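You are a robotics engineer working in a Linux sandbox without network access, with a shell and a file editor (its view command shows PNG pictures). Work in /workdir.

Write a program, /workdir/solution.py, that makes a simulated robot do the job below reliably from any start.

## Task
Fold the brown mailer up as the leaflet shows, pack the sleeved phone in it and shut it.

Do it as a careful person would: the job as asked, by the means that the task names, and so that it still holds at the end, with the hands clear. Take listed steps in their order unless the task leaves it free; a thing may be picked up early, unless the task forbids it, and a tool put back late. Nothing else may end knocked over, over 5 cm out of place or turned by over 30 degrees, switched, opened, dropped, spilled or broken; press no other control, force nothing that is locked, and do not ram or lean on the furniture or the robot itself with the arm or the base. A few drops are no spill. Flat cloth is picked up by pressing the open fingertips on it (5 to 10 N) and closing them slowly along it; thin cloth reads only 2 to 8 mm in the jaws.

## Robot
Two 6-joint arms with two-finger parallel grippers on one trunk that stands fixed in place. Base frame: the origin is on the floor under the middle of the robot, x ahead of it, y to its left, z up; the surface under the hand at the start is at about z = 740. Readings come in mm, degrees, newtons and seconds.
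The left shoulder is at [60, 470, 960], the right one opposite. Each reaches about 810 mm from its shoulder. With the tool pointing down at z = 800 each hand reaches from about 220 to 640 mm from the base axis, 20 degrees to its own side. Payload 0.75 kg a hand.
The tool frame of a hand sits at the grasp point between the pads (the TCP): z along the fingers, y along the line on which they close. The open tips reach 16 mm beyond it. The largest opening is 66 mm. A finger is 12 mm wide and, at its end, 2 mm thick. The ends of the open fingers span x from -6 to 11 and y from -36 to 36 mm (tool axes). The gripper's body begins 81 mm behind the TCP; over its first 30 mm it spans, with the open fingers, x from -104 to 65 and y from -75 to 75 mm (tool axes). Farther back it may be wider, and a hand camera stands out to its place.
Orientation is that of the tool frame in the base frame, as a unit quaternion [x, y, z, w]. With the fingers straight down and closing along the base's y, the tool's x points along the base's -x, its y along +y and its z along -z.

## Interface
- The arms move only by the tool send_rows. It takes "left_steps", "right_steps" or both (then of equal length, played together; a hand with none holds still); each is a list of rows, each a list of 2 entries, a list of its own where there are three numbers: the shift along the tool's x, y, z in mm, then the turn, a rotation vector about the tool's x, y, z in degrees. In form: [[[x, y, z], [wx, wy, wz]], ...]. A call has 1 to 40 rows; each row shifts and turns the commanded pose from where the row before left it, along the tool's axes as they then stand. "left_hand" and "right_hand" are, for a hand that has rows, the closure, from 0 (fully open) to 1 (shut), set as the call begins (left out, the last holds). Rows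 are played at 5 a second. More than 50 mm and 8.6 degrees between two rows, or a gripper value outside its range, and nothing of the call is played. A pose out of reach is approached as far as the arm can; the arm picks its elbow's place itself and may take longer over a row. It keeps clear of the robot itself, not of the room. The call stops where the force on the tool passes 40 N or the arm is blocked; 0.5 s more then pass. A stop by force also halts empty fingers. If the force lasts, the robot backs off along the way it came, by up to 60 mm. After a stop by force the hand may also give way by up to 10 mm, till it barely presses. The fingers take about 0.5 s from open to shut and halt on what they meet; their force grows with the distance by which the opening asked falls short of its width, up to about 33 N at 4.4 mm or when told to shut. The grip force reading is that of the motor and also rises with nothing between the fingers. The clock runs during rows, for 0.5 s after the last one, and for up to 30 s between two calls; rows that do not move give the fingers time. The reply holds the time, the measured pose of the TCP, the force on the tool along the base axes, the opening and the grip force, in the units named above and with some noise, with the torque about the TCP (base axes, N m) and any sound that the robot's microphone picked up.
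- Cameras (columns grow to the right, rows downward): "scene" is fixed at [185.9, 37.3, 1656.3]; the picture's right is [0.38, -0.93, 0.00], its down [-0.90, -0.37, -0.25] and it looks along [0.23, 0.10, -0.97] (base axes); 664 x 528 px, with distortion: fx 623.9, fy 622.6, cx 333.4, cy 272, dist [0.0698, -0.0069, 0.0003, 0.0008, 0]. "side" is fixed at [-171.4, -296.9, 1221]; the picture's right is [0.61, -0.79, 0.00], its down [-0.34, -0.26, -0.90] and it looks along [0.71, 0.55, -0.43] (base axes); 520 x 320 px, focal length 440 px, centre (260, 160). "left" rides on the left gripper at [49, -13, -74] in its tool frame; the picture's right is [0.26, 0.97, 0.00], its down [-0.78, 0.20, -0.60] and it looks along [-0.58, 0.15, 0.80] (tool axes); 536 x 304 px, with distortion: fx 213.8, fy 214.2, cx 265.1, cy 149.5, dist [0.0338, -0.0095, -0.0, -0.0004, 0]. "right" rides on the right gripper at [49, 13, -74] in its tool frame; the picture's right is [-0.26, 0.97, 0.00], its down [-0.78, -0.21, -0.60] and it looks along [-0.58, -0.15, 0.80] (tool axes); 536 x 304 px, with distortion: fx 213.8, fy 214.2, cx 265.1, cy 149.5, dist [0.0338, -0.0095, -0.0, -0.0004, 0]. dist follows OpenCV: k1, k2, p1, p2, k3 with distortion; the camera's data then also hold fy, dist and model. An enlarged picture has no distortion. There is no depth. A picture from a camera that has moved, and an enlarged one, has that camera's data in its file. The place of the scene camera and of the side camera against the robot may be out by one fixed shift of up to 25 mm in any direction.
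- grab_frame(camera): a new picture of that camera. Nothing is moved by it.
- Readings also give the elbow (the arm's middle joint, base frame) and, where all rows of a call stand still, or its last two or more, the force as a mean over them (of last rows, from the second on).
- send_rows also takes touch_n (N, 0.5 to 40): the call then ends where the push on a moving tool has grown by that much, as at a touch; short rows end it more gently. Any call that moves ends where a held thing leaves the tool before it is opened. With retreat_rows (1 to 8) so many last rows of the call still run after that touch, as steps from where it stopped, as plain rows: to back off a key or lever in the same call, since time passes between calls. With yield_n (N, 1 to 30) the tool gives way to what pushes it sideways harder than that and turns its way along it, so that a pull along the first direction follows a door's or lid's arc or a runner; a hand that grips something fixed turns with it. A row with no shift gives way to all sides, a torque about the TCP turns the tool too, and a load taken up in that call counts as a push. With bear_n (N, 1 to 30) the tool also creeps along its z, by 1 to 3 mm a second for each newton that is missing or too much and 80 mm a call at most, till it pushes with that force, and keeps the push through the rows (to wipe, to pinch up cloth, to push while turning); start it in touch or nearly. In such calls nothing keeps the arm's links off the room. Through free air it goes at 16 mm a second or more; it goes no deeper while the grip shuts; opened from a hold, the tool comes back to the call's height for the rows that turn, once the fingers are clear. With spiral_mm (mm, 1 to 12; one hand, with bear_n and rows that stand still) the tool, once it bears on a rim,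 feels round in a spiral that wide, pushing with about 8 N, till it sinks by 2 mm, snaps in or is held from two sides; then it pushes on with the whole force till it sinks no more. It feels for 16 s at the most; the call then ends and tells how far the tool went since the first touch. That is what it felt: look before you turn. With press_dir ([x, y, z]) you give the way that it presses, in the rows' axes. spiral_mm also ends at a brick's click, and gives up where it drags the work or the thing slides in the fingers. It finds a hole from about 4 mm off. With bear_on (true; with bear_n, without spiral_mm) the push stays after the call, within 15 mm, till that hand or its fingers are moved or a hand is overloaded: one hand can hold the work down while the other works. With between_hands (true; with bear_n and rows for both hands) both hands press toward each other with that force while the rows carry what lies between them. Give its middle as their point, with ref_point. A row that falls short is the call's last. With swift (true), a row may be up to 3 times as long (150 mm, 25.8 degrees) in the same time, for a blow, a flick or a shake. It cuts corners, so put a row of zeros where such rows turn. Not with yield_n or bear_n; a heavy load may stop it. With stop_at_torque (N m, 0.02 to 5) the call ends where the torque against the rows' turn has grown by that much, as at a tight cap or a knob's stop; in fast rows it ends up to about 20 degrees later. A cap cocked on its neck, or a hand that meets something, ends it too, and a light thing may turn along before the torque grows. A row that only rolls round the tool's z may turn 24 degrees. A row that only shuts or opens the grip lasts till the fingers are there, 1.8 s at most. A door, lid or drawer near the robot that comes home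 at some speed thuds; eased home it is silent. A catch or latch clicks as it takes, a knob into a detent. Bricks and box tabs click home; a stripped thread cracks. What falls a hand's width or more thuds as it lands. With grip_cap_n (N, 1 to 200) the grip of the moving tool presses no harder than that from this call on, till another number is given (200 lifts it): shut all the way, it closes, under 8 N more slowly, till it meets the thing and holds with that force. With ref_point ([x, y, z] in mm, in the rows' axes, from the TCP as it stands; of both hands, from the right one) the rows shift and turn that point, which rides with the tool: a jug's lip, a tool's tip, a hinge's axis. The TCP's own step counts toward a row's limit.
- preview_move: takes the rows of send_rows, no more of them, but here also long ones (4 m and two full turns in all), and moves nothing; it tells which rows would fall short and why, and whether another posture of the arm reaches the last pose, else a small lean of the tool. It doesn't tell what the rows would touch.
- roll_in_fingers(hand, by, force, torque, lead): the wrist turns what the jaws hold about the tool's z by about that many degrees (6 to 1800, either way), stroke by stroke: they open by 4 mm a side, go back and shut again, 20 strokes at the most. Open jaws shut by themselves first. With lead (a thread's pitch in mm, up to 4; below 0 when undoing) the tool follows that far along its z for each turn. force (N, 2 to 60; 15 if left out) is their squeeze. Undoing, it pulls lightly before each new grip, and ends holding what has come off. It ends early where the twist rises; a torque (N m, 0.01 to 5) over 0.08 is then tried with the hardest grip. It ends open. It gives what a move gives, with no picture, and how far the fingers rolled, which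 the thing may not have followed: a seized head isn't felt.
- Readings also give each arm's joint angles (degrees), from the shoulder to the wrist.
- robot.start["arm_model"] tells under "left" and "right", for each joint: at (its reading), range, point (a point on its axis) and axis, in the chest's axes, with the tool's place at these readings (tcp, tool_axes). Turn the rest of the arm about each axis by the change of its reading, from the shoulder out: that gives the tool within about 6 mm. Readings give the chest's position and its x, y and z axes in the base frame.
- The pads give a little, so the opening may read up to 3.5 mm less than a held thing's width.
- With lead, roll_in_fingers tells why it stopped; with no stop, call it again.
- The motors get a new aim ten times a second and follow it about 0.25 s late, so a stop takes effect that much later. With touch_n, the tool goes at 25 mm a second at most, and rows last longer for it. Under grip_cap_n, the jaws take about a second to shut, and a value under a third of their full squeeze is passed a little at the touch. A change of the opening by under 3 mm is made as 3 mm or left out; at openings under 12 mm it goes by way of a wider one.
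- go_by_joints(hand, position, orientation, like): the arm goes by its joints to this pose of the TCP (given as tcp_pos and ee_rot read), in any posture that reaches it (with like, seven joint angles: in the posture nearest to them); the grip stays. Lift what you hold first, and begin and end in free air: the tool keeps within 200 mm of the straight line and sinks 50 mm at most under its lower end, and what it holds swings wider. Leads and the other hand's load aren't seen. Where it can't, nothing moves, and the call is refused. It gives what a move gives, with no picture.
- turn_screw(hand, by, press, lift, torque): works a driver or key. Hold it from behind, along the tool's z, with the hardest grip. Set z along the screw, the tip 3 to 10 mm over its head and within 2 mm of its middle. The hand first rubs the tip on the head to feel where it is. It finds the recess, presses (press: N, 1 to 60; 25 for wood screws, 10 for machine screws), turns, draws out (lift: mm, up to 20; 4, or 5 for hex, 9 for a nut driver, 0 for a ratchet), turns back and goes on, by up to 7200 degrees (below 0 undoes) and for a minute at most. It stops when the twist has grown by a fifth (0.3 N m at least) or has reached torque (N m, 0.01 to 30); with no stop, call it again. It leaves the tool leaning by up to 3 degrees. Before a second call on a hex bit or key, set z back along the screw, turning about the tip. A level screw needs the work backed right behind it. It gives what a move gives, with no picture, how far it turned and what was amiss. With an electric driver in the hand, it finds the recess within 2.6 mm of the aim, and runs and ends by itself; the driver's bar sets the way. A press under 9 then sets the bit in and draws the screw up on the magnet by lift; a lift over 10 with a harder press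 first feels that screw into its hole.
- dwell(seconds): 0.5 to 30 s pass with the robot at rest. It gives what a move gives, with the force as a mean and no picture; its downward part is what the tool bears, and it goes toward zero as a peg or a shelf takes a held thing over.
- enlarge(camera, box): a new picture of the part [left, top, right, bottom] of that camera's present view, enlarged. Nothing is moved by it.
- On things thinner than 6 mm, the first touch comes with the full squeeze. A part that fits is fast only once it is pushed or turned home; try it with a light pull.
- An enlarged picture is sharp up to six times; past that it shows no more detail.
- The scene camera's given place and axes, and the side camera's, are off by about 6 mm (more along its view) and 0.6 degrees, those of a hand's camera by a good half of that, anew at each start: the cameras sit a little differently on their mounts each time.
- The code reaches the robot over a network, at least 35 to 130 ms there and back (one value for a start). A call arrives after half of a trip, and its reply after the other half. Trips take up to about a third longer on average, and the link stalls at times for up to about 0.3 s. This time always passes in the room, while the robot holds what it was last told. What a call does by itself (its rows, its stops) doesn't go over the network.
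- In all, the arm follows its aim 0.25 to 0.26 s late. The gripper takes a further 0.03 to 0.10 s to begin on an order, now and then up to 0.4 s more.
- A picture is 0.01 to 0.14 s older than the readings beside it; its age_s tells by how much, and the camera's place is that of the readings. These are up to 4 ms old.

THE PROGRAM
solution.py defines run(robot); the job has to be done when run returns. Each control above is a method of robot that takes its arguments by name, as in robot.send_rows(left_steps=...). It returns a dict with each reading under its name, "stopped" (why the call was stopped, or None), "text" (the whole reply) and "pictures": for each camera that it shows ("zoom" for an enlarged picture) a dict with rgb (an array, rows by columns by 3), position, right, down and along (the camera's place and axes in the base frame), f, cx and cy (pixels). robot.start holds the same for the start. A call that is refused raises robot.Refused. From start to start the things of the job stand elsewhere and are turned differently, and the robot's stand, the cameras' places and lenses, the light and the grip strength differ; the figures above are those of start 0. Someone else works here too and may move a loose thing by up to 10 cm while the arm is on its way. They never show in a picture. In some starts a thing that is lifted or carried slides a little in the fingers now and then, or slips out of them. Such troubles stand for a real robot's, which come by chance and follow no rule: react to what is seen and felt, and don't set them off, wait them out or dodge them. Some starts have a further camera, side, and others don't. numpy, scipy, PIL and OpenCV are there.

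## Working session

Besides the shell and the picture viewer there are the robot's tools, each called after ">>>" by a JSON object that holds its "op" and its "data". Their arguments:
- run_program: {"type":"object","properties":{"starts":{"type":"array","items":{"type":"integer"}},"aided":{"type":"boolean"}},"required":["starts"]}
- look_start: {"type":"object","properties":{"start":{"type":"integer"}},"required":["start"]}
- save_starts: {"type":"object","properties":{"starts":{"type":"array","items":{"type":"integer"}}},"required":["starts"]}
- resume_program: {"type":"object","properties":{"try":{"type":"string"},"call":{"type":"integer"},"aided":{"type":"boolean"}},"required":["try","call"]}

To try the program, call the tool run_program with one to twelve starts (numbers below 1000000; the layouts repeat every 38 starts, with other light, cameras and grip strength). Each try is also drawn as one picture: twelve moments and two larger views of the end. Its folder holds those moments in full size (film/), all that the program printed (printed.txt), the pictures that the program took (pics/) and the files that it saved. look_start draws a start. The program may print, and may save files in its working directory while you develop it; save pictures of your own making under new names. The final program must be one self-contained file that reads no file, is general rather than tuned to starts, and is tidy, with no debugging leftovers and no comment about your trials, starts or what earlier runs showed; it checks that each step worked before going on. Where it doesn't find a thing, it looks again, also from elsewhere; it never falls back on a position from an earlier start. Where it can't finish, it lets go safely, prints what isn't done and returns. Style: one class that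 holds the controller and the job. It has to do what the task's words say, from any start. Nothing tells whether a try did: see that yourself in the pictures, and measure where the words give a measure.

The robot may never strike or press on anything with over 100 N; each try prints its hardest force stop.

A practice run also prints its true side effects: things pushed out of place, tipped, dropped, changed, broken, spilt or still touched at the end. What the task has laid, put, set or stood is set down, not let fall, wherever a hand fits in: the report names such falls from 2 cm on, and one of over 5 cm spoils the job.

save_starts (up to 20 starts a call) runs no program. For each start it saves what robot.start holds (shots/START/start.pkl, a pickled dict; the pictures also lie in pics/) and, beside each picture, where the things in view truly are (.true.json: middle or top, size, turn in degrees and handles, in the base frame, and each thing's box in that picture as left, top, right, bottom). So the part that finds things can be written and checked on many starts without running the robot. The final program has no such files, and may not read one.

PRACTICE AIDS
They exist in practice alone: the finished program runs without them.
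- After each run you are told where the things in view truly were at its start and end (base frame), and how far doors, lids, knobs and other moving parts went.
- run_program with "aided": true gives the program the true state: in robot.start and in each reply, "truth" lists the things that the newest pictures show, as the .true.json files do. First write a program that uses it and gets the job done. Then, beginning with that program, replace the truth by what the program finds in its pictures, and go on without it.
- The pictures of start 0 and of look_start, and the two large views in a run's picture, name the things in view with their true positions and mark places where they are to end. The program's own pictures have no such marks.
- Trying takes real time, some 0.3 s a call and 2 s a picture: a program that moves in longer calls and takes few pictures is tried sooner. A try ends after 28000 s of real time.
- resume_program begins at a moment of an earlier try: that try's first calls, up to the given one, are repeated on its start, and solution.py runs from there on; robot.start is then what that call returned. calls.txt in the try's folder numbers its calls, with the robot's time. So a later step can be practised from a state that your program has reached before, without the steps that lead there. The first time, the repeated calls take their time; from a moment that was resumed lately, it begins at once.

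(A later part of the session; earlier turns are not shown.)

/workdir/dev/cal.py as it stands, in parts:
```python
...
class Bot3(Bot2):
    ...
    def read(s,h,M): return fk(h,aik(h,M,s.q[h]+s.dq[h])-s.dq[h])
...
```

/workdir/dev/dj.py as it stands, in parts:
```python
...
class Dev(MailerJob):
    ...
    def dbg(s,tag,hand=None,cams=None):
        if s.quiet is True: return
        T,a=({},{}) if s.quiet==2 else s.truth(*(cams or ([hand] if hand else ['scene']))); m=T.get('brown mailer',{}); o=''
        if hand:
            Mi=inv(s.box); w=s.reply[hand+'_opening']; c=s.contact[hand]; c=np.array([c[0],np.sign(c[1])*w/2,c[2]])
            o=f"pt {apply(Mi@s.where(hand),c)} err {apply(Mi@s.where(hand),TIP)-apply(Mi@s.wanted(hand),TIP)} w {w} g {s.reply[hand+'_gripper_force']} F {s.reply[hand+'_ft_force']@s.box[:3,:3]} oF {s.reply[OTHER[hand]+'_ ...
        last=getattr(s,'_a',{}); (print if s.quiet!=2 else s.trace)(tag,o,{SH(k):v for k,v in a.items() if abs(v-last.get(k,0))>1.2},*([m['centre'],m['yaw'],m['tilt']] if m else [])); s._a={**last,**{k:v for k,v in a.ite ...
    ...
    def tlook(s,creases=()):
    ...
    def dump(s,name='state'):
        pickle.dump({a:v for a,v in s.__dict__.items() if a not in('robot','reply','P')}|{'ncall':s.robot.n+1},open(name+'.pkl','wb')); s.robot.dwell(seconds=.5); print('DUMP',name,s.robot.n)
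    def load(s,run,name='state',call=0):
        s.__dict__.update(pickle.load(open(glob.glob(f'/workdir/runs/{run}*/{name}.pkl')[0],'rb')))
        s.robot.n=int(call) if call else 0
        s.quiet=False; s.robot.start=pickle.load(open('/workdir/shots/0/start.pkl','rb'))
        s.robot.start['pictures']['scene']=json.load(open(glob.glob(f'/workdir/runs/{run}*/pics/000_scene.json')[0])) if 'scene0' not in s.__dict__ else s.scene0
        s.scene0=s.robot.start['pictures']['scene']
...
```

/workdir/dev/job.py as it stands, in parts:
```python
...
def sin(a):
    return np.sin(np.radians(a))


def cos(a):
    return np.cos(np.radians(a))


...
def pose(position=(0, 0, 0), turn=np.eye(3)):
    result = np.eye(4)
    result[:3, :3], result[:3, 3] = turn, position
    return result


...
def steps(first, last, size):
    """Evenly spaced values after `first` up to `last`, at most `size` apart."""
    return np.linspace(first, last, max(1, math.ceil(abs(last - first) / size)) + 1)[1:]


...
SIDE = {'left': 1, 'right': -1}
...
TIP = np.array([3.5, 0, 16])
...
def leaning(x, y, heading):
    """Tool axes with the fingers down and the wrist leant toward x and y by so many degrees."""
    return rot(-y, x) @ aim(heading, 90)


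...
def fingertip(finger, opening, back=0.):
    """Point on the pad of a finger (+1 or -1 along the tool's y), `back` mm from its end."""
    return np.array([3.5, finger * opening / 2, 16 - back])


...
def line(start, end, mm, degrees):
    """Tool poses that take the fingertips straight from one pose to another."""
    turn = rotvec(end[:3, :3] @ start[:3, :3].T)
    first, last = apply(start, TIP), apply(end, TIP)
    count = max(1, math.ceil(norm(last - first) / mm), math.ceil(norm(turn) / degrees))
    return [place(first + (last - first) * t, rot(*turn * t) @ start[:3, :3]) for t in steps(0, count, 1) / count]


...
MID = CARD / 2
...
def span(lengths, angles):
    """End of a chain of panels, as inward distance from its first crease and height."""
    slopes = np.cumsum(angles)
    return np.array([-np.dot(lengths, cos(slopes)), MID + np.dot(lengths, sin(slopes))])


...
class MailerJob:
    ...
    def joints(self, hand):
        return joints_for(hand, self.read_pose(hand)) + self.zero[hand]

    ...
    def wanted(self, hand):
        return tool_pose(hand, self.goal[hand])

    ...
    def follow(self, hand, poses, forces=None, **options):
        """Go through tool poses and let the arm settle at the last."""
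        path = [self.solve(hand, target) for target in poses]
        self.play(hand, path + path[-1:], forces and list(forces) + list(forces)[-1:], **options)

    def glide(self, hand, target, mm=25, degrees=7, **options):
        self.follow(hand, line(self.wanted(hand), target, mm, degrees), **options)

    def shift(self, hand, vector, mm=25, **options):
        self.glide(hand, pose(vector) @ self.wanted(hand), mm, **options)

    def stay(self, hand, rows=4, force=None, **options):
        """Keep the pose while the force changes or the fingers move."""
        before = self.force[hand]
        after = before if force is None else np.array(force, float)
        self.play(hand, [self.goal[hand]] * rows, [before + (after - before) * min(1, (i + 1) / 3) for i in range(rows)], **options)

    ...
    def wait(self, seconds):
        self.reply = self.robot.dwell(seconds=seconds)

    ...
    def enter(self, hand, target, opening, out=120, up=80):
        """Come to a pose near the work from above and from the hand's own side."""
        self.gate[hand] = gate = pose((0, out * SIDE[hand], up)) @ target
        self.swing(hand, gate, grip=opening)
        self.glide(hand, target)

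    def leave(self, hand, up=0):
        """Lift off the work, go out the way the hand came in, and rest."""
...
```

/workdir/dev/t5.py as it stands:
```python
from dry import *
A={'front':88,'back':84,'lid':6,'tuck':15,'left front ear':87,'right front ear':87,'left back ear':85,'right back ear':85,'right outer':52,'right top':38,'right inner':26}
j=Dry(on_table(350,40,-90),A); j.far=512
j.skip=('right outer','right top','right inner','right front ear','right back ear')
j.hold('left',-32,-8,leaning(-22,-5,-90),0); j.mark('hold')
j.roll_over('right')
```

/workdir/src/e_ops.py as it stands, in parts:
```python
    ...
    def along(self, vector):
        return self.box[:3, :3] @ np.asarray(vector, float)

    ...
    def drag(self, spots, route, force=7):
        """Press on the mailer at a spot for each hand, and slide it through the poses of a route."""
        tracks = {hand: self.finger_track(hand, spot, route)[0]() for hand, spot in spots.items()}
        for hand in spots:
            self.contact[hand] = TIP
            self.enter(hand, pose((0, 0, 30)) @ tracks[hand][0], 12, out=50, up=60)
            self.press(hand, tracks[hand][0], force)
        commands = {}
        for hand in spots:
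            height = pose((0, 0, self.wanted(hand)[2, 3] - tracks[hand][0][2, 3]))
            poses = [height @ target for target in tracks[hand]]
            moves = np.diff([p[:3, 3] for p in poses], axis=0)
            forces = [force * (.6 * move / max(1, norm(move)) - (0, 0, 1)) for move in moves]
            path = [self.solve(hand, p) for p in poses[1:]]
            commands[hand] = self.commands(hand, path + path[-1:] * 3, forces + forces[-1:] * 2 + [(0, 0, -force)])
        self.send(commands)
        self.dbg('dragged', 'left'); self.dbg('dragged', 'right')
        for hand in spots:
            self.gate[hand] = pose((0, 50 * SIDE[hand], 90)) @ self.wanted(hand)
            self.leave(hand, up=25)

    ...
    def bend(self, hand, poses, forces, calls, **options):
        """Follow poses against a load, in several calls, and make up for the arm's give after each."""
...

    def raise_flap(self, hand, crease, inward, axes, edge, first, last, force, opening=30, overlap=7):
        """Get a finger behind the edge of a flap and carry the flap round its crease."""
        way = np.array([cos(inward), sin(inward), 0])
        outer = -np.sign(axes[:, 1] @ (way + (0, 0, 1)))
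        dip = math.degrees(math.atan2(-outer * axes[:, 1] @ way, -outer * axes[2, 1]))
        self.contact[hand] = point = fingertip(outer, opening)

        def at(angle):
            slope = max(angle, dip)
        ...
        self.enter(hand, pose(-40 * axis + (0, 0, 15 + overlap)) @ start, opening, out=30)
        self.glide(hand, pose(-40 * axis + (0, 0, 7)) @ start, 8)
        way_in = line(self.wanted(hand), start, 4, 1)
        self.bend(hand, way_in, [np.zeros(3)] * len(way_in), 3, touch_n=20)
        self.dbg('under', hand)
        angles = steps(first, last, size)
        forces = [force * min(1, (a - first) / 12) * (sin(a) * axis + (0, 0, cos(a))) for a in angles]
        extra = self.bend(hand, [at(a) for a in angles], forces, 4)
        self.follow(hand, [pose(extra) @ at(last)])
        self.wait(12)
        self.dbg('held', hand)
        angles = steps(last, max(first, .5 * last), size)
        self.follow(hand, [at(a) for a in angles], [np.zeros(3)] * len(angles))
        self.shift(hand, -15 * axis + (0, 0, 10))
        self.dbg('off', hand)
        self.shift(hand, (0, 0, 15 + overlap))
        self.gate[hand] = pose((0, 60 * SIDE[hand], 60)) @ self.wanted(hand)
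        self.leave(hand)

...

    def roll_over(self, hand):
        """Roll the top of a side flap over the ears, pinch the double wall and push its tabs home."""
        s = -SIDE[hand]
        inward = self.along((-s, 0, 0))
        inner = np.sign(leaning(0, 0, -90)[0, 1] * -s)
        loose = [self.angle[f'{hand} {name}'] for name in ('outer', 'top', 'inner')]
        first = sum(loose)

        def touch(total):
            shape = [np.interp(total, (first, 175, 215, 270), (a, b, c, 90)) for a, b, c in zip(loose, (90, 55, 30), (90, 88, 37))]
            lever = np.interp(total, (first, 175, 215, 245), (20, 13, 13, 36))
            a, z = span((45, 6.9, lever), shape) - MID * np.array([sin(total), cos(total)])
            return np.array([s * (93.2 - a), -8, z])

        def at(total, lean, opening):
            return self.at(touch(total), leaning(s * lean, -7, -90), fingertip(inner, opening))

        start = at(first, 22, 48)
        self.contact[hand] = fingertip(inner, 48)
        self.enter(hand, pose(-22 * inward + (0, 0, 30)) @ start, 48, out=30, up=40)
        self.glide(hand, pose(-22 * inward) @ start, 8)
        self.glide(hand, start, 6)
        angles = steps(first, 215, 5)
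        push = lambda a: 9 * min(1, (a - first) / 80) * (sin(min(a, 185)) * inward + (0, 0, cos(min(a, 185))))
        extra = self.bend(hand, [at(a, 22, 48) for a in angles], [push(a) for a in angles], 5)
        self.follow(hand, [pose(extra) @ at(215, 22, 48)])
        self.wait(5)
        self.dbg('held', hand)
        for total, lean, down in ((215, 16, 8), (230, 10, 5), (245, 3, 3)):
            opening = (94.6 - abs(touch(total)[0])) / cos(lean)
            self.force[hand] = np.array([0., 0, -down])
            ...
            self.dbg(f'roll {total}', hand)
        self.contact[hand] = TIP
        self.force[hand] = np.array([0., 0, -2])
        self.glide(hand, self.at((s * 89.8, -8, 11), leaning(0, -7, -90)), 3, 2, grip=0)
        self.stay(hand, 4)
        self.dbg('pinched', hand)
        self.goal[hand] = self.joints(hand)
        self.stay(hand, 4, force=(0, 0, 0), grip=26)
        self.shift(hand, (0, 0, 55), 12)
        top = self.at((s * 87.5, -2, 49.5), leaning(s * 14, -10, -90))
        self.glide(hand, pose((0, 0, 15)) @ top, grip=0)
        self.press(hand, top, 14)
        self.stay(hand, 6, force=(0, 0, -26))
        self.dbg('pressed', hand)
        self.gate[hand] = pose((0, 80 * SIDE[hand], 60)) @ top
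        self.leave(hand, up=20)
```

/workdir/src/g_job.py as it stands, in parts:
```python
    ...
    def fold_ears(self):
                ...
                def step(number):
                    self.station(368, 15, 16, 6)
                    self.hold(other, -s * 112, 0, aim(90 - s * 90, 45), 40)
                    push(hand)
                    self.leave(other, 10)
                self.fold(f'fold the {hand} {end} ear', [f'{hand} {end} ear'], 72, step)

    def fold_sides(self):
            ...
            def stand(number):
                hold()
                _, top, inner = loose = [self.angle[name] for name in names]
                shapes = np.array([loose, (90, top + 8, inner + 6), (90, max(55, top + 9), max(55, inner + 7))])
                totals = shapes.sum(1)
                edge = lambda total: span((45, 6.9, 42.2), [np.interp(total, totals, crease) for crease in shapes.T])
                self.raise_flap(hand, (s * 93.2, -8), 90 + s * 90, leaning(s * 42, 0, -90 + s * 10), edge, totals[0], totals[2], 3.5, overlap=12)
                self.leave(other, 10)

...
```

>>> {"op": "resume_program", "data": {"try": "069_start41", "call": 533, "aided": true}}

```text
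start 41: the program ran to its end; ended at 1185 s after 48 calls; force stops 0; side effects: rb tray was pushed out of place; picture: runs/071_start41/film.png
truly, at the start (base frame, mm): brown mailer middle [461.0, 198.0, 741.0], turned -8.0 degrees; sleeved phone middle [462.0, -77.0, 756.0], turned 25.0 degrees; brown mailer inside top [462.0, 202.0, 743.0], turned -8.0 degrees; blue parts tray middle [462.0, -77.0, 745.0], turned 25.0 degrees; brown mailer left front ear middle [339.0, 140.0, 741.0], turned to -0.0 degrees (shut 90.0, open 0.0); brown mailer left back ear middle [359.0, 289.0, 741.0], turned to 0.0 degrees (shut 90.0, open 0.0); brown mailer front wall middle [450.0, 123.0, 741.0], turned to 0.0 degrees (shut 90.0, open 0.0); brown mailer left lid wing middle [385.0, 364.0, 741.0], turned to 0.0 degrees (shut 90.0, open 0.0); brown mailer left inner wall middle [295.0, 222.0, 741.0], turned to 0.0 degrees (shut 90.0, open 0.0); brown mailer left wall top middle [321.0, 218.0, 741.0], turned to 0.0 degrees (shut 90.0, open 0.0); brown mailer left outer wall middle [346.0, 215.0, 741.0], turned to 0.0 degrees (shut 90.0, open 0.0); brown mailer back wall middle [472.0, 274.0, 741.0], turned to -0.0 degrees (shut 90.0, open 0.0); brown mailer lid middle [482.0, 348.0, 741.0], turned to -0.0 degrees (shut 90.0, open 0.0); brown mailer right front ear middle [563.0, 108.0, 741.0], turned to -0.0 degrees (shut 90.0, open 0.0); brown mailer tuck flap middle [492.0, 419.0, 741.0], turned to -0.0 degrees (shut 90.0, open 0.0); brown mailer right lid wing middle [579.0, 337.0, 741.0], turned to 0.0 degrees (shut 90.0, open 0.0)
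truly, at the end (base frame, mm): brown mailer middle [355.0, 38.0, 741.0], turned -90.0 degrees; sleeved phone middle [404.0, -337.0, 756.0], turned 24.0 degrees; brown mailer inside top [359.0, 38.0, 743.0], turned -90.0 degrees; brown mailer left inner wall middle [356.0, 205.0, 742.0], turned to -0.0 degrees (shut 90.0, open 0.0); brown mailer left lid wing middle [418.0, 135.0, 840.0], turned to 0.2 degrees (shut 90.0, open 0.0); blue parts tray middle [404.0, -337.0, 745.0], turned 24.0 degrees; brown mailer left front ear middle [324.0, 129.0, 764.0], turned to 87.2 degrees (shut 90.0, open 0.0); brown mailer left wall top middle [356.0, 180.0, 742.0], turned to 0.3 degrees (shut 90.0, open 0.0); brown mailer left outer wall middle [356.0, 154.0, 742.0], turned to 0.3 degrees (shut 90.0, open 0.0); brown mailer left back ear middle [390.0, 130.0, 766.0], turned to 83.8 degrees (shut 90.0, open 0.0); brown mailer right wall top middle [355.0, -85.0, 779.0], turned to 39.3 degrees (shut 90.0, open 0.0); brown mailer right inner wall middle [355.0, -66.0, 794.0], turned to 61.0 degrees (shut 90.0, open 0.0); brown mailer tuck flap middle [414.0, 38.0, 909.0], turned to 17.0 degrees (shut 90.0, open 0.0); brown mailer right lid wing middle [417.0, -60.0, 840.0], turned to -0.8 degrees (shut 90.0, open 0.0); brown mailer right front ear middle [323.0, -54.0, 764.0], turned to 85.0 degrees (shut 90.0, open 0.0); brown mailer right outer wall middle [355.0, -70.0, 759.0], turned to 49.0 degrees (shut 90.0, open 0.0)
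truly, parts that move: brown mailer left front ear turns from 90 (shut) to 0 (open) degrees: -0 at the start, -0 to 87.3 on the way, 87.2 at the end; brown mailer left back ear turns from 90 (shut) to 0 (open) degrees: 0 at the start, 0 to 83.8 on the way, 83.8 at the end; brown mailer front wall turns from 90 (shut) to 0 (open) degrees: 0 at the start, 0 to 88.2 on the way, 87.6 at the end; brown mailer left lid wing turns from 90 (shut) to 0 (open) degrees: 0 at the start, 0 to 0.2 on the way, 0.2 at the end; brown mailer left inner wall turns from 90 (shut) to 0 (open) degrees: 0 at the start, 0 to 0 on the way, -0 at the end; brown mailer left wall top turns from 90 (shut) to 0 (open) degrees: 0 at the start, 0 to 0.4 on the way, 0.3 at the end; brown mailer left outer wall turns from 90 (shut) to 0 (open) degrees: 0 at the start, 0 to 0.3 on the way, 0.3 at the end; brown mailer back wall turns from 90 (shut) to 0 (open) degrees: -0 at the start, -0 to 85.2 on the way, 82 at the end
bend pt [97.3 -8.5 60.8] err [-1.1 -0.4 -1.2] w 48.3 g 0.1 F [ 5.6 -3.7  1.2] oF [-2.8 -2.4 18.7] {'Rtop': 48.4, 'Rinner': 30.7, 'Router': 67.8, 'front': 87.7, 'Rfe': 86.9, 'Lfe': 87.2, 'Rbe': 85.6, 'Lbe': 83.8, 'back': 78.2, 'lid': 6.1} [355.0, 39.0, 741.0] -90.0 0
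bend pt [87.  -8.5 56.1] err [ 0.9 -0.8 -3.1] w 48.3 g 0.3 F [ 4.6 -1.9  4.3] oF [-3.3 -1.4 18.8] {'Rtop': 55.6, 'Rinner': 34.2, 'Router': 76.0} [355.0, 39.0, 741.0] -91.0 0
bend pt [77.5 -8.6 48.6] err [ 3.5 -1.5 -6.4] w 48.3 g 0.6 F [ 4.6 -2.4  3.3] oF [-2.1 -2.1 18.2] {'Rtop': 64.7, 'Router': 85.2, 'Rinner': 38.6, 'Rfe': 88.9, 'Rbe': 88.2} [355.0, 39.0, 741.0] -91.0 0
bend pt [76.9 -9.  42.8] err [ 6.  -2.4 -8.8] w 48.5 g 1.5 F [ 1.9 -1.3  6.1] oF [-2.5 -1.6 17.7] {'Rtop': 69.8, 'Router': 86.6, 'Rinner': 49.8, 'Rbe': 89.7} [355.0, 39.0, 741.0] -91.0 0
bend pt [75.5 -9.7 39.6] err [ 5.8 -3.7 -8.6] w 48.5 g 1.0 F [-2.   1.7  6.8] oF [-2.5 -0.4 17.6] {'Router': 88.1, 'Rinner': 58.2, 'Rbe': 91.7} [355.0, 39.0, 741.0] -91.0 0
held pt [74.9 -9.2 38.1] err [  5.9  -4.2 -10.4] w 48.3 g 0.3 F [ 2.  -2.2  4.3] oF [-1.7 -1.1 18.1] {'Rinner': 60.2, 'back': 79.4} [355.0, 39.0, 741.0] -91.0 0
roll 215 pt [ 78.2 -10.7  32.7] err [ 4.6 -2.7 -7.8] w 22.9 g 0.8 F [ 5.1 -3.2  3.4] oF [-1.  -2.  15.8] {'Rtop': 67.0, 'Rinner': 77.5, 'Rbe': 88.8} [355.0, 37.0, 741.0] -90.0 0
roll 230 pt [ 72.  -10.3  22.5] err [ 3.8 -2.3 -6.2] w 27.9 g 0.3 F [ 5.9 -3.6  3.5] oF [-1.   0.2 18.2] {'Rinner': 82.5, 'Rtop': 64.6} [355.0, 38.0, 741.0] -90.0 0
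roll 245 pt [72.1 -7.4 12.3] err [ 3.2  0.6 -2. ] w 26.7 g 2.1 F [ 8.3 -3.3  4.9] oF [-0.7 -1.3 18.5] {'Rinner': 90.3, 'Router': 90.3, 'Rbe': 93.0} [355.0, 38.0, 741.0] -90.0 0
pinched pt [93.5 -7.  10.7] err [ 3.7  1.  -0.3] w 8.2 g 33.2 F [12.  -5.8  8.2] oF [-1.2 -0.9 19.1] {'Rinner': 112.8, 'Rtop': 67.2, 'Rbe': 89.8, 'back': 82.1} [355.0, 38.0, 741.0] -90.0 0
pressed pt [88.9 -1.2 49.3] err [ 2.  -0.2 -1.5] w 0.0 g 24.7 F [-6.   4.2 27.8] oF [-0.8  0.2 17.1] {'Rinner': 84.6, 'Rtop': 38.8, 'Rfe': 85.0, 'Router': 48.1, 'Rbe': 84.8, 'back': 84.4} [355.0, 38.0, 741.0] -90.0 0
LOOK [351.6  40.3] -89.7 {'Router': 49.0, 'Rtop': 39.3, 'Rinner': 61.0}
DUMP rolled 581
```

```bash
cd /workdir; python3 - <<'E'
p='src/e_ops.py'; s=open(p).read()
s=s.replace("first, last, force, opening=30, overlap=7):","first, last, force, opening=30, overlap=7, further=None):")
s=s.replace('''        self.follow(hand, [pose(extra) @ at(last)])
        self.wait(12)
        self.dbg('held', hand)
        angles = steps(last, max(first, .5 * last), size)''','''        self.follow(hand, [pose(extra) @ at(last)])
        self.dbg('there', hand)
        if further:
            further()
        self.wait(12)
        self.dbg('held', hand)
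        self.stay(hand, 3, force=(0, 0, 0))
        self.glide(hand, at(last), 8, 3)
        angles = steps(last, max(first, .5 * last), size)''')
a=s.index("        def touch(total):"); b=s.index("        self.contact[hand] = TIP\n        self.force[hand] = np.array([0., 0, -2])")
s=s[:a]+'''        def touch(total):
            shape = [np.interp(total, (first, 205, 270), (a, b, 90)) for a, b in zip(loose, (90, 80, 35))]
            a, z = span((45, 6.9, np.interp(total, (215, 245), (24, 36))), shape) - MID * np.array([sin(total), cos(total)])
            return np.array([s * (93.2 - a), -8, z])

        def at(total, lean, opening):
            return self.at(touch(total), leaning(s * lean, -7, -90), fingertip(inner, opening))

        start = at(first, 22, 48)
        self.contact[hand] = fingertip(inner, 48)
        self.enter(hand, pose(-22 * inward + (0, 0, 30)) @ start, 48, out=30, up=40)
        self.glide(hand, pose(-22 * inward) @ start, 8)
        self.glide(hand, start, 6)
        angles = steps(first, 205, 6)
        push = lambda a: 4 * min(1, (a - first) / 70) * (sin(a) * inward + (0, 0, cos(a)))
        self.bend(hand, [at(a, 22, 48) for a in angles], [push(a) for a in angles], 3)
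        for total, lean, down in ((205, 20, 4), (218, 16, 4), (232, 10, 4), (245, 3, 3)):
            opening = (94.6 - abs(touch(total)[0])) / cos(lean)
            self.force[hand] = np.array([0., 0, -down])
            self.glide(hand, at(total, lean, opening), 3, 2, grip=opening + 2)
            self.dbg(f'roll {total}', hand)
'''+s[b:]
s=s.replace('''    def roll_over(self, hand):''','''    def raise_side(self, hand):
        """Carry a side flap up against the ears and over, and set its top crease under the back of a finger."""
        s = -SIDE[hand]
        _, top, inner = loose = [self.angle[f'{hand} {name}'] for name in ('outer', 'top', 'inner')]
        shapes = np.array([loose, (90, top + 8, inner + 6), (90, max(60, top + 9), max(45, inner + 7))])
        totals = shapes.sum(1)
        edge = lambda total: span((45, 6.9, 42.2), [np.interp(total, totals, crease) for crease in shapes.T])
        axes = lambda lean: leaning(s * lean, 0, -90 + s * 10)

        def bear():
            self.contact[hand] = point = np.array([3.5, -np.sign(axes(52)[2, 1]) * 25.4, -6])
            way = line(self.wanted(hand), self.at((s * 86.5, -8, 49), axes(52), point), 3, 2)
            self.bend(hand, way, [self.along((-s * 2, 0, -8))] * len(way), 2)
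            self.goal[hand] = self.joints(hand)
            self.stay(hand, 5, force=self.along((-s * 4, 0, -23)))
            self.dbg('borne', hand)

        self.raise_flap(hand, (s * 93.2, -8), 90 + s * 90, axes(42), edge, totals[0], totals[2], 3.5, overlap=16, further=bear)

    def roll_over(self, hand):''')
open(p,'w').write(s)
p='src/g_job.py'; s=open(p).read()
a=s.index("                _, top, inner = loose"); b=s.index("                self.leave(other, 10)\n\n            def roll")
s=s[:a]+"                self.raise_side(hand)\n"+s[b:]
open(p,'w').write(s)
E
cd dev; sed -i "s/^j.roll_over.*/j.raise_side('right')/" t5.py; python3 t5.py
cat > /workdir/solution.py <<'E'
import sys; sys.path.insert(0,'/workdir/dev')
from dj import *
def run(robot):
    j=Dev(robot); j.load('069','held',533)
    j.raise_side('right'); j.tlook(); j.dump('stood')
    j.roll_over('right'); j.leave('left',10); j.tlook(); j.dump('rolled')
E
```

```text
hold       fing 11 l:Lfe | body 4 l:tuck | tab 60 l: | slab 61 l: | -x -402 l: | lee 11 l:j5 | hands 99 l: | t 6
bend       fing 30 r: | body 30 r: | tab 100 r: | slab 78 r: | -x -404 r: | lee 6 r:j6 | hands 99 r: | t 14
bend       fing 30 r: | body 30 r: | tab 98 r: | slab 77 r: | -x -404 r: | lee 20 r:j5 | hands 99 r: | t 15
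bend       fing 30 r: | body 30 r: | tab 96 r: | slab 76 r: | -x -404 r: | lee 19 r:j5 | hands 89 r: | t 16
bend       fing 30 r: | body 26 r:Rwing | tab 96 r: | slab 76 r: | -x -404 r: | lee 18 r:j5 | hands 69 r: | t 17
bend       fing 30 r: | body 9 r:Rwing | tab 90 r: | slab 74 r: | -x -404 r: | lee 17 r:j6 | hands 52 r: | t 19
bend       fing 30 r: | body 5 r:Rwing | tab 82 r: | slab 71 r: | -x -404 r: | lee 16 r:j6 | hands 46 r: | t 20
bend       fing 30 r: | body 5 r:Rwing | tab 72 r: | slab 68 r: | -x -404 r: | lee 16 r:j5 | hands 47 r: | t 22
there      fing 30 r: | body 5 r:Rwing | tab 72 r: | slab 68 r: | -x -404 r: | lee 16 r:j5 | hands 49 r: | t 22
bend       fing 30 r: | body 6 r:Rwing | tab 60 r: | slab 65 r: | -x -404 r: | lee 18 r:j5 | hands 53 r: | t 23
bend       fing 30 r: | body 9 r:Rwing | tab 51 r: | slab 63 r: | -x -403 r: | lee 21 r:j5 | hands 57 r: | t 23
borne      fing 30 r: | body 9 r:Rwing | tab 51 r: | slab 63 r: | -x -402 r: | lee 23 r:j5 | hands 59 r: | t 24
off        fing 30 r: | body 5 r:Rwing | tab 51 r: | slab 63 r: | -x -404 r: | lee 16 r:j5 | hands 46 r: | t 44
```

```bash
cd /workdir; sed -i "s/self.at((s \* 86.5, -8, 49), axes(52), point)/self.at((s * 86.5, -14, 49), axes(52), point)/; s/self.raise_flap(hand, (s \* 93.2, -8), 90/self.raise_flap(hand, (s * 93.2, -14), 90/" src/e_ops.py; grep -c -- "-14" src/e_ops.py
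```

```text
2
```

>>> {"op": "resume_program", "data": {"try": "069_start41", "call": 533, "aided": true}}

```text
start 41: the program ran to its end; ended at 1247 s after 86 calls; force stops 0; side effects: rb tray was pushed out of place; picture: runs/072_start41/film.png
truly, at the start (base frame, mm): brown mailer middle [461.0, 198.0, 741.0], turned -8.0 degrees; sleeved phone middle [462.0, -77.0, 756.0], turned 25.0 degrees; brown mailer inside top [462.0, 202.0, 743.0], turned -8.0 degrees; blue parts tray middle [462.0, -77.0, 745.0], turned 25.0 degrees; brown mailer left front ear middle [339.0, 140.0, 741.0], turned to -0.0 degrees (shut 90.0, open 0.0); brown mailer left back ear middle [359.0, 289.0, 741.0], turned to 0.0 degrees (shut 90.0, open 0.0); brown mailer front wall middle [450.0, 123.0, 741.0], turned to 0.0 degrees (shut 90.0, open 0.0); brown mailer left lid wing middle [385.0, 364.0, 741.0], turned to 0.0 degrees (shut 90.0, open 0.0); brown mailer left inner wall middle [295.0, 222.0, 741.0], turned to 0.0 degrees (shut 90.0, open 0.0); brown mailer left wall top middle [321.0, 218.0, 741.0], turned to 0.0 degrees (shut 90.0, open 0.0); brown mailer left outer wall middle [346.0, 215.0, 741.0], turned to 0.0 degrees (shut 90.0, open 0.0); brown mailer back wall middle [472.0, 274.0, 741.0], turned to -0.0 degrees (shut 90.0, open 0.0); brown mailer lid middle [482.0, 348.0, 741.0], turned to -0.0 degrees (shut 90.0, open 0.0); brown mailer right front ear middle [563.0, 108.0, 741.0], turned to -0.0 degrees (shut 90.0, open 0.0); brown mailer tuck flap middle [492.0, 419.0, 741.0], turned to -0.0 degrees (shut 90.0, open 0.0); brown mailer right lid wing middle [579.0, 337.0, 741.0], turned to 0.0 degrees (shut 90.0, open 0.0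)
truly, at the end (base frame, mm): brown mailer middle [355.0, 38.0, 741.0], turned -91.0 degrees; sleeved phone middle [404.0, -337.0, 756.0], turned 24.0 degrees; brown mailer inside top [359.0, 38.0, 743.0], turned -91.0 degrees; brown mailer left inner wall middle [357.0, 205.0, 743.0], turned to -0.0 degrees (shut 90.0, open 0.0); brown mailer left lid wing middle [418.0, 135.0, 840.0], turned to 0.1 degrees (shut 90.0, open 0.0); blue parts tray middle [404.0, -337.0, 745.0], turned 24.0 degrees; brown mailer left front ear middle [324.0, 130.0, 764.0], turned to 87.1 degrees (shut 90.0, open 0.0); brown mailer left wall top middle [357.0, 180.0, 742.0], turned to 0.3 degrees (shut 90.0, open 0.0); brown mailer left outer wall middle [356.0, 154.0, 742.0], turned to 0.8 degrees (shut 90.0, open 0.0); brown mailer left back ear middle [390.0, 130.0, 766.0], turned to 83.7 degrees (shut 90.0, open 0.0); brown mailer right wall top middle [354.0, -83.0, 780.0], turned to 51.5 degrees (shut 90.0, open 0.0); brown mailer right inner wall middle [354.0, -61.0, 790.0], turned to 59.3 degrees (shut 90.0, open 0.0); brown mailer tuck flap middle [414.0, 38.0, 909.0], turned to 17.0 degrees (shut 90.0, open 0.0); brown mailer right lid wing middle [417.0, -60.0, 840.0], turned to -0.7 degrees (shut 90.0, open 0.0); brown mailer right front ear middle [322.0, -53.0, 764.0], turned to 85.0 degrees (shut 90.0, open 0.0); brown mailer right outer wall middle [354.0, -69.0, 759.0], turned to 50.7 degrees (shut 90.0, open 0.0)
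truly, parts that move: brown mailer left front ear turns from 90 (shut) to 0 (open) degrees: -0 at the start, -0 to 87.3 on the way, 87.1 at the end; brown mailer left back ear turns from 90 (shut) to 0 (open) degrees: 0 at the start, 0 to 83.8 on the way, 83.7 at the end; brown mailer front wall turns from 90 (shut) to 0 (open) degrees: 0 at the start, 0 to 88.2 on the way, 86.8 at the end; brown mailer left lid wing turns from 90 (shut) to 0 (open) degrees: 0 at the start, 0 to 0.2 on the way, 0.1 at the end; brown mailer left inner wall turns from 90 (shut) to 0 (open) degrees: 0 at the start, 0 to 0 on the way, -0 at the end; brown mailer left wall top turns from 90 (shut) to 0 (open) degrees: 0 at the start, 0 to 0.4 on the way, 0.3 at the end; brown mailer left outer wall turns from 90 (shut) to 0 (open) degrees: 0 at the start, 0 to 0.8 on the way, 0.8 at the end; brown mailer back wall turns from 90 (shut) to 0 (open) degrees: -0 at the start, -0 to 85.4 on the way, 82 at the end
.8 0.8] w 29.2 g 0.0 F [-2.5  4.1 11. ] oF [-1.7 -1.4 17.7] {'Rinner': 36.3, 'Rbe': 95.7} [355.0, 38.0, 741.0] -91.0 0
borne pt [ 79.7 -13.3  59.1] err [ 0.9  0.3 -1.2] w 27.1 g 0.1 F [-2.4  3.4 25.2] oF [-1.4 -0.5 15.5] {'Rtop': 73.9, 'back': 79.6} [355.0, 38.0, 741.0] -91.0 0
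held pt [ 81.3 -13.9  57.6] err [ 2.5 -0.3 -2.6] w 27.5 g 0.1 F [-2.2  3.1 22.6] oF [-0.1 -1.7 18.3] {'Rinner': 26.3, 'Rtop': 88.1, 'Router': 86.1, 'Rbe': 88.7, 'back': 83.1} [355.0, 38.0, 741.0] -91.0 0
off pt [140.7 -13.9  93.6] err [ 0.2  0.1 -0.6] w 30.2 g 0.0 F [-4.8  4.1 -3.4] oF [-2.2 -1.  17.3] {'Rtop': 50.3, 'Rfe': 85.0, 'Router': 51.2, 'Rbe': 85.7} [355.0, 38.0, 741.0] -91.0 0
LOOK [351.3  40.3] -90.2 {'front': 87.6, 'back': 82.2}
DUMP stood 576
bend pt [90.8 -8.4 61.7] err [ 0.  -0.4 -1.3] w 48.3 g 0.0 F [ 4.8 -3.1  1.5] oF [-1.1 -0.6 17.9] {'Rtop': 59.7, 'Rinner': 27.9, 'Router': 63.0} [355.0, 38.0, 741.0] -91.0 0
bend pt [76.6 -8.3 50. ] err [ 2.8 -0.6 -3.8] w 48.3 g 0.1 F [ 4.3 -3.7  3.5] oF [-0.8 -0.4 17.6] {'Rtop': 73.8, 'Rinner': 33.0, 'Router': 74.0, 'Rfe': 87.5} [355.0, 38.0, 741.0] -91.0 0
bend pt [65.  -8.6 37.3] err [ 3.1 -1.2 -4.3] w 48.3 g 0.1 F [ 4.8 -2.5  3.9] oF [-0.4  1.2 18.1] {'Rtop': 76.7, 'Router': 87.2, 'Rinner': 43.1, 'Rfe': 89.1, 'Rbe': 93.9} [355.0, 38.0, 741.0] -91.0 0
roll 205 pt [65.9 -9.5 34.5] err [ 2.8 -1.5 -4.3] w 34.4 g 0.3 F [ 3.9 -2.6  3.3] oF [-1.  -0.3 17.1] {'Rtop': 80.9, 'Rinner': 45.1, 'Router': 85.2, 'Rbe': 88.6} [355.0, 38.0, 741.0] -91.0 0
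roll 218 pt [66.8 -9.2 29. ] err [ 1.9 -1.1 -4.1] w 31.5 g 0.7 F [ 4.2 -4.3  3.1] oF [-1.   0.2 17.6] {'Rtop': 88.1, 'Router': 87.1} [355.0, 38.0, 741.0] -91.0 0
roll 232 pt [67.  -8.8 20. ] err [ 1.6 -0.9 -3.6] w 30.4 g 0.5 F [ 4.9 -2.5  2.7] oF [-0.9  0.2 17.7] {'Rinner': 51.2, 'Rtop': 93.2, 'back': 84.8} [355.0, 38.0, 741.0] -91.0 0
roll 245 pt [69.5 -8.  13.2] err [ 0.7 -0.1 -1.6] w 26.9 g 0.8 F [ 5.6 -3.6  3.9] oF [-0.6 -0.  17.6] {'Rinner': 57.4, 'Router': 88.4, 'Rtop': 96.0} [355.0, 38.0, 741.0] -91.0 0
pinched pt [90.7 -7.6 13.1] err [0.9 0.4 2.1] w 8.4 g 27.0 F [ 8.6 -4.4  9.6] oF [-1.3  0.2 17.1] {'Rinner': 110.2, 'Router': 90.3, 'Rtop': 69.9, 'front': 86.8, 'back': 83.2} [355.0, 38.0, 741.0] -91.0 0
pressed pt [89.9 -1.8 48.6] err [ 2.8  0.  -1.5] w 0.0 g 23.8 F [-4.8  2.7 29.9] oF [-0.7  1.3 15.6] {'Rinner': 74.8, 'Rtop': 47.8, 'Rfe': 85.0, 'Router': 51.0, 'Rbe': 82.2, 'back': 84.8} [355.0, 38.0, 741.0] -91.0 0
LOOK [351.2  40.7] -90.1 {'Rtop': 51.5, 'Rinner': 59.3}
DUMP rolled 619
```

```bash
cd /workdir; python3 - <<'E'
p='src/e_ops.py'; s=open(p).read()
a=s.index("        self.contact[hand] = TIP\n        self.force[hand] = np.array([0., 0, -2])"); b=s.index("        self.shift(hand, (0, 0, 55), 12)\n        top")
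s=s[:a]+'''        self.contact[hand] = TIP
        self.force[hand] = np.array([0., 0, -2])
        self.glide(hand, self.at((s * 90.5, -8, 12), leaning(-s * 2, -7, -90)), 2, 1, grip=0, grip_cap_n=10)
        self.stay(hand, 6)
        self.dbg('pinched', hand)
        self.stay(hand, 10, force=(0, 0, -12))
        self.dbg('pulled', hand)
        self.goal[hand] = self.joints(hand)
        self.stay(hand, 4, force=(0, 0, -3), grip=26, grip_cap_n=200)
        self.dbg('opened', hand)
        self.force[hand] = np.zeros(3)
'''+s[b:]
open(p,'w').write(s)
E
cat > /workdir/solution.py <<'E'
import sys; sys.path.insert(0,'/workdir/dev')
from dj import *
def run(robot):
    j=Dev(robot); j.load('072','stood',576)
    j.roll_over('right'); j.leave('left',10); j.tlook(); j.dump('rolled')
E
```

```text
(no output)
```

>>> {"op": "resume_program", "data": {"try": "072_start41", "call": 576, "aided": true}}

```text
start 41: the program ran to its end; ended at 1251 s after 46 calls; force stops 0; side effects: rb tray was pushed out of place; picture: runs/073_start41/film.png
truly, at the start (base frame, mm): brown mailer middle [461.0, 198.0, 741.0], turned -8.0 degrees; sleeved phone middle [462.0, -77.0, 756.0], turned 25.0 degrees; brown mailer inside top [462.0, 202.0, 743.0], turned -8.0 degrees; blue parts tray middle [462.0, -77.0, 745.0], turned 25.0 degrees; brown mailer left front ear middle [339.0, 140.0, 741.0], turned to -0.0 degrees (shut 90.0, open 0.0); brown mailer left back ear middle [359.0, 289.0, 741.0], turned to 0.0 degrees (shut 90.0, open 0.0); brown mailer front wall middle [450.0, 123.0, 741.0], turned to 0.0 degrees (shut 90.0, open 0.0); brown mailer left lid wing middle [385.0, 364.0, 741.0], turned to 0.0 degrees (shut 90.0, open 0.0); brown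 mailer left inner wall middle [295.0, 222.0, 741.0], turned to 0.0 degrees (shut 90.0, open 0.0); brown mailer left wall top middle [321.0, 218.0, 741.0], turned to 0.0 degrees (shut 90.0, open 0.0); brown mailer left outer wall middle [346.0, 215.0, 741.0], turned to 0.0 degrees (shut 90.0, open 0.0); brown mailer back wall middle [472.0, 274.0, 741.0], turned to -0.0 degrees (shut 90.0, open 0.0); brown mailer lid middle [482.0, 348.0, 741.0], turned to -0.0 degrees (shut 90.0, open 0.0); brown mailer right front ear middle [563.0, 108.0, 741.0], turned to -0.0 degrees (shut 90.0, open 0.0); brown mailer tuck flap middle [492.0, 419.0, 741.0], turned to -0.0 degrees (shut 90.0, open 0.0); brown mailer right lid wing middle [579.0, 337.0, 741.0], turned to 0.0 degrees (shut 90.0, open 0.0)
truly, at the end (base frame, mm): brown mailer middle [355.0, 38.0, 741.0], turned -91.0 degrees; sleeved phone middle [404.0, -337.0, 756.0], turned 24.0 degrees; brown mailer inside top [359.0, 38.0, 743.0], turned -91.0 degrees; brown mailer left inner wall middle [357.0, 205.0, 742.0], turned to -0.0 degrees (shut 90.0, open 0.0); brown mailer left lid wing middle [419.0, 135.0, 840.0], turned to 0.1 degrees (shut 90.0, open 0.0); blue parts tray middle [404.0, -337.0, 745.0], turned 24.0 degrees; brown mailer left front ear middle [325.0, 130.0, 763.0], turned to 87.2 degrees (shut 90.0, open 0.0); brown mailer left wall top middle [357.0, 180.0, 742.0], turned to 0.3 degrees (shut 90.0, open 0.0); brown mailer left outer wall middle [357.0, 154.0, 742.0], turned to 0.1 degrees (shut 90.0, open 0.0); brown mailer right inner wall middle [353.0, -94.0, 781.0], turned to 38.7 degrees (shut 90.0, open 0.0); brown mailer left back ear middle [391.0, 130.0, 766.0], turned to 83.7 degrees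 (shut 90.0, open 0.0); brown mailer right wall top middle [353.0, -100.0, 757.0], turned to 53.9 degrees (shut 90.0, open 0.0); brown mailer tuck flap middle [415.0, 37.0, 909.0], turned to 17.0 degrees (shut 90.0, open 0.0); brown mailer right lid wing middle [417.0, -61.0, 840.0], turned to -0.7 degrees (shut 90.0, open 0.0); brown mailer right front ear middle [323.0, -54.0, 763.0], turned to 82.5 degrees (shut 90.0, open 0.0); brown mailer right outer wall middle [353.0, -77.0, 748.0], turned to 15.9 degrees (shut 90.0, open 0.0)
truly, parts that move: brown mailer left front ear turns from 90 (shut) to 0 (open) degrees: -0 at the start, -0 to 87.3 on the way, 87.2 at the end; brown mailer left back ear turns from 90 (shut) to 0 (open) degrees: 0 at the start, 0 to 83.8 on the way, 83.7 at the end; brown mailer front wall turns from 90 (shut) to 0 (open) degrees: 0 at the start, 0 to 92.6 on the way, 89.6 at the end; brown mailer left lid wing turns from 90 (shut) to 0 (open) degrees: 0 at the start, 0 to 0.2 on the way, 0.1 at the end; brown mailer left inner wall turns from 90 (shut) to 0 (open) degrees: 0 at the start, 0 to 0 on the way, -0 at the end; brown mailer left wall top turns from 90 (shut) to 0 (open) degrees: 0 at the start, 0 to 0.4 on the way, 0.3 at the end; brown mailer left outer wall turns from 90 (shut) to 0 (open) degrees: 0 at the start, 0 to 0.1 on the way, 0.1 at the end; brown mailer back wall turns from 90 (shut) to 0 (open) degrees: -0 at the start, -0 to 85 on the way, 81.6 at the end
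bend pt [90.3 -8.4 61.9] err [-0.5 -0.3 -1.2] w 48.3 g 0.1 F [ 5.6 -3.7  0.7] oF [-1.  -0.9 18.2] {'Rtop': 59.7, 'Rinner': 27.9, 'Router': 63.4} [355.0, 38.0, 741.0] -91.0 0
bend pt [76.8 -8.4 49.5] err [ 2.7 -0.7 -4. ] w 48.3 g 0.2 F [ 4.8 -2.9  4. ] oF [-1.5  0.1 18. ] {'Rtop': 74.4, 'Rinner': 33.2, 'Router': 73.7, 'Rfe': 87.5} [355.0, 38.0, 741.0] -91.0 0
bend pt [66.2 -8.4 37.6] err [ 4.1 -1.  -4.1] w 48.3 g 0.6 F [ 4.1 -2.9  4.1] oF [-0.5 -0.8 17.5] {'Rtop': 77.7, 'Router': 86.5, 'Rinner': 42.5, 'Rfe': 89.1, 'Rbe': 92.0} [355.0, 38.0, 741.0] -91.0 0
roll 205 pt [65.8 -9.3 34.2] err [ 2.7 -1.2 -4.7] w 34.4 g 0.3 F [ 5.1 -2.4  3.6] oF [-0.9  0.4 18.6] {'Rtop': 82.3, 'Rinner': 43.8, 'Rbe': 88.7} [355.0, 38.0, 741.0] -91.0 0
roll 218 pt [66.8 -9.1 29.5] err [ 1.8 -1.1 -3.5] w 31.5 g 0.6 F [ 5.1 -3.2  3. ] oF [-1.  -0.4 17.5] {'Rtop': 87.5, 'Rinner': 45.9} [355.0, 38.0, 741.0] -91.0 0
roll 232 pt [66.3 -9.4 20.6] err [ 1.3 -1.4 -3.2] w 31.3 g 0.2 F [ 4.8 -3.4  2.7] oF [-1.9 -0.9 17.4] {'Rinner': 50.7, 'Router': 87.8, 'Rtop': 92.4, 'back': 84.3} [355.0, 38.0, 741.0] -91.0 0
roll 245 pt [70.2 -8.7 13. ] err [ 0.9 -0.8 -1.9] w 26.0 g 1.1 F [ 5.7 -3.4  3.9] oF [-0.8  0.1 17.3] {'Rinner': 59.8, 'Rtop': 94.7} [355.0, 38.0, 741.0] -91.0 0
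pinched pt [85.7 -9.2 12.4] err [-4.8 -1.2  0.4] w 22.1 g 7.5 F [ 0.4 -1.6  0.9] oF [-0.1 -1.  17.1] {'Rinner': 67.7, 'Rtop': 92.4} [355.0, 38.0, 741.0] -91.0 0
pulled pt [86.  -9.3 12.3] err [-4.5 -1.3  0.3] w 21.8 g 9.3 F [-2.8  1.4 10.9] oF [ 0.2 -0.5 16.8] {'Rinner': 69.1} [355.0, 38.0, 741.0] -91.0 0
opened pt [ 86.3 -10.4   9.1] err [ 0.3 -1.1 -3.2] w 26.0 g 0.3 F [ 2.8 -3.   2.3] oF [-1.7 -1.3 18.3] {} [355.0, 38.0, 741.0] -91.0 0
pressed pt [103.6  -3.8  28.4] err [ 15.7  -2.3 -19.2] w 0.0 g 25.9 F [-1.4  5.2 16.8] oF [-0.2  0.6 16.5] {'Rfe': 77.0, 'Rinner': 38.8, 'Router': 0.2, 'Rbe': 85.7, 'front': 92.6, 'Rtop': 53.9, 'back': 82.1} [355.0, 38.0, 741.0] -91.0 0
LOOK [351.3  40.3] -90.1 {'Router': 15.9, 'Rtop': 53.9, 'Rinner': 38.7, 'Rfe': 82.5}
DUMP rolled 622
```

```bash
cd /workdir; sed -i "s/leaning(-s \* 2, -7, -90)), 2, 1, grip=0, grip_cap_n=10)/leaning(-s * 2, -7, -90)), 2, 1, grip=8)/; s/force=(0, 0, -3), grip=26, grip_cap_n=200)/force=(0, 0, -3), grip=26)/" src/e_ops.py; sed -n '/def roll_over/,$p' src/e_ops.py | tail -24
```

```text
        for total, lean, down in ((205, 20, 4), (218, 16, 4), (232, 10, 4), (245, 3, 3)):
            opening = (94.6 - abs(touch(total)[0])) / cos(lean)
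            self.force[hand] = np.array([0., 0, -down])
            self.glide(hand, at(total, lean, opening), 3, 2, grip=opening + 2)
            self.dbg(f'roll {total}', hand)
        self.contact[hand] = TIP
        self.force[hand] = np.array([0., 0, -2])
        self.glide(hand, self.at((s * 90.5, -8, 12), leaning(-s * 2, -7, -90)), 2, 1, grip=8)
        self.stay(hand, 6)
        self.dbg('pinched', hand)
        self.stay(hand, 10, force=(0, 0, -12))
        self.dbg('pulled', hand)
        self.goal[hand] = self.joints(hand)
        self.stay(hand, 4, force=(0, 0, -3), grip=26)
        self.dbg('opened', hand)
        self.force[hand] = np.zeros(3)
        self.shift(hand, (0, 0, 55), 12)
        top = self.at((s * 87.5, -2, 49.5), leaning(s * 14, -10, -90))
        self.glide(hand, pose((0, 0, 15)) @ top, grip=0)
        self.press(hand, top, 14)
        self.stay(hand, 6, force=(0, 0, -26))
        self.dbg('pressed', hand)
        self.gate[hand] = pose((0, 80 * SIDE[hand], 60)) @ top
        self.leave(hand, up=20)
```

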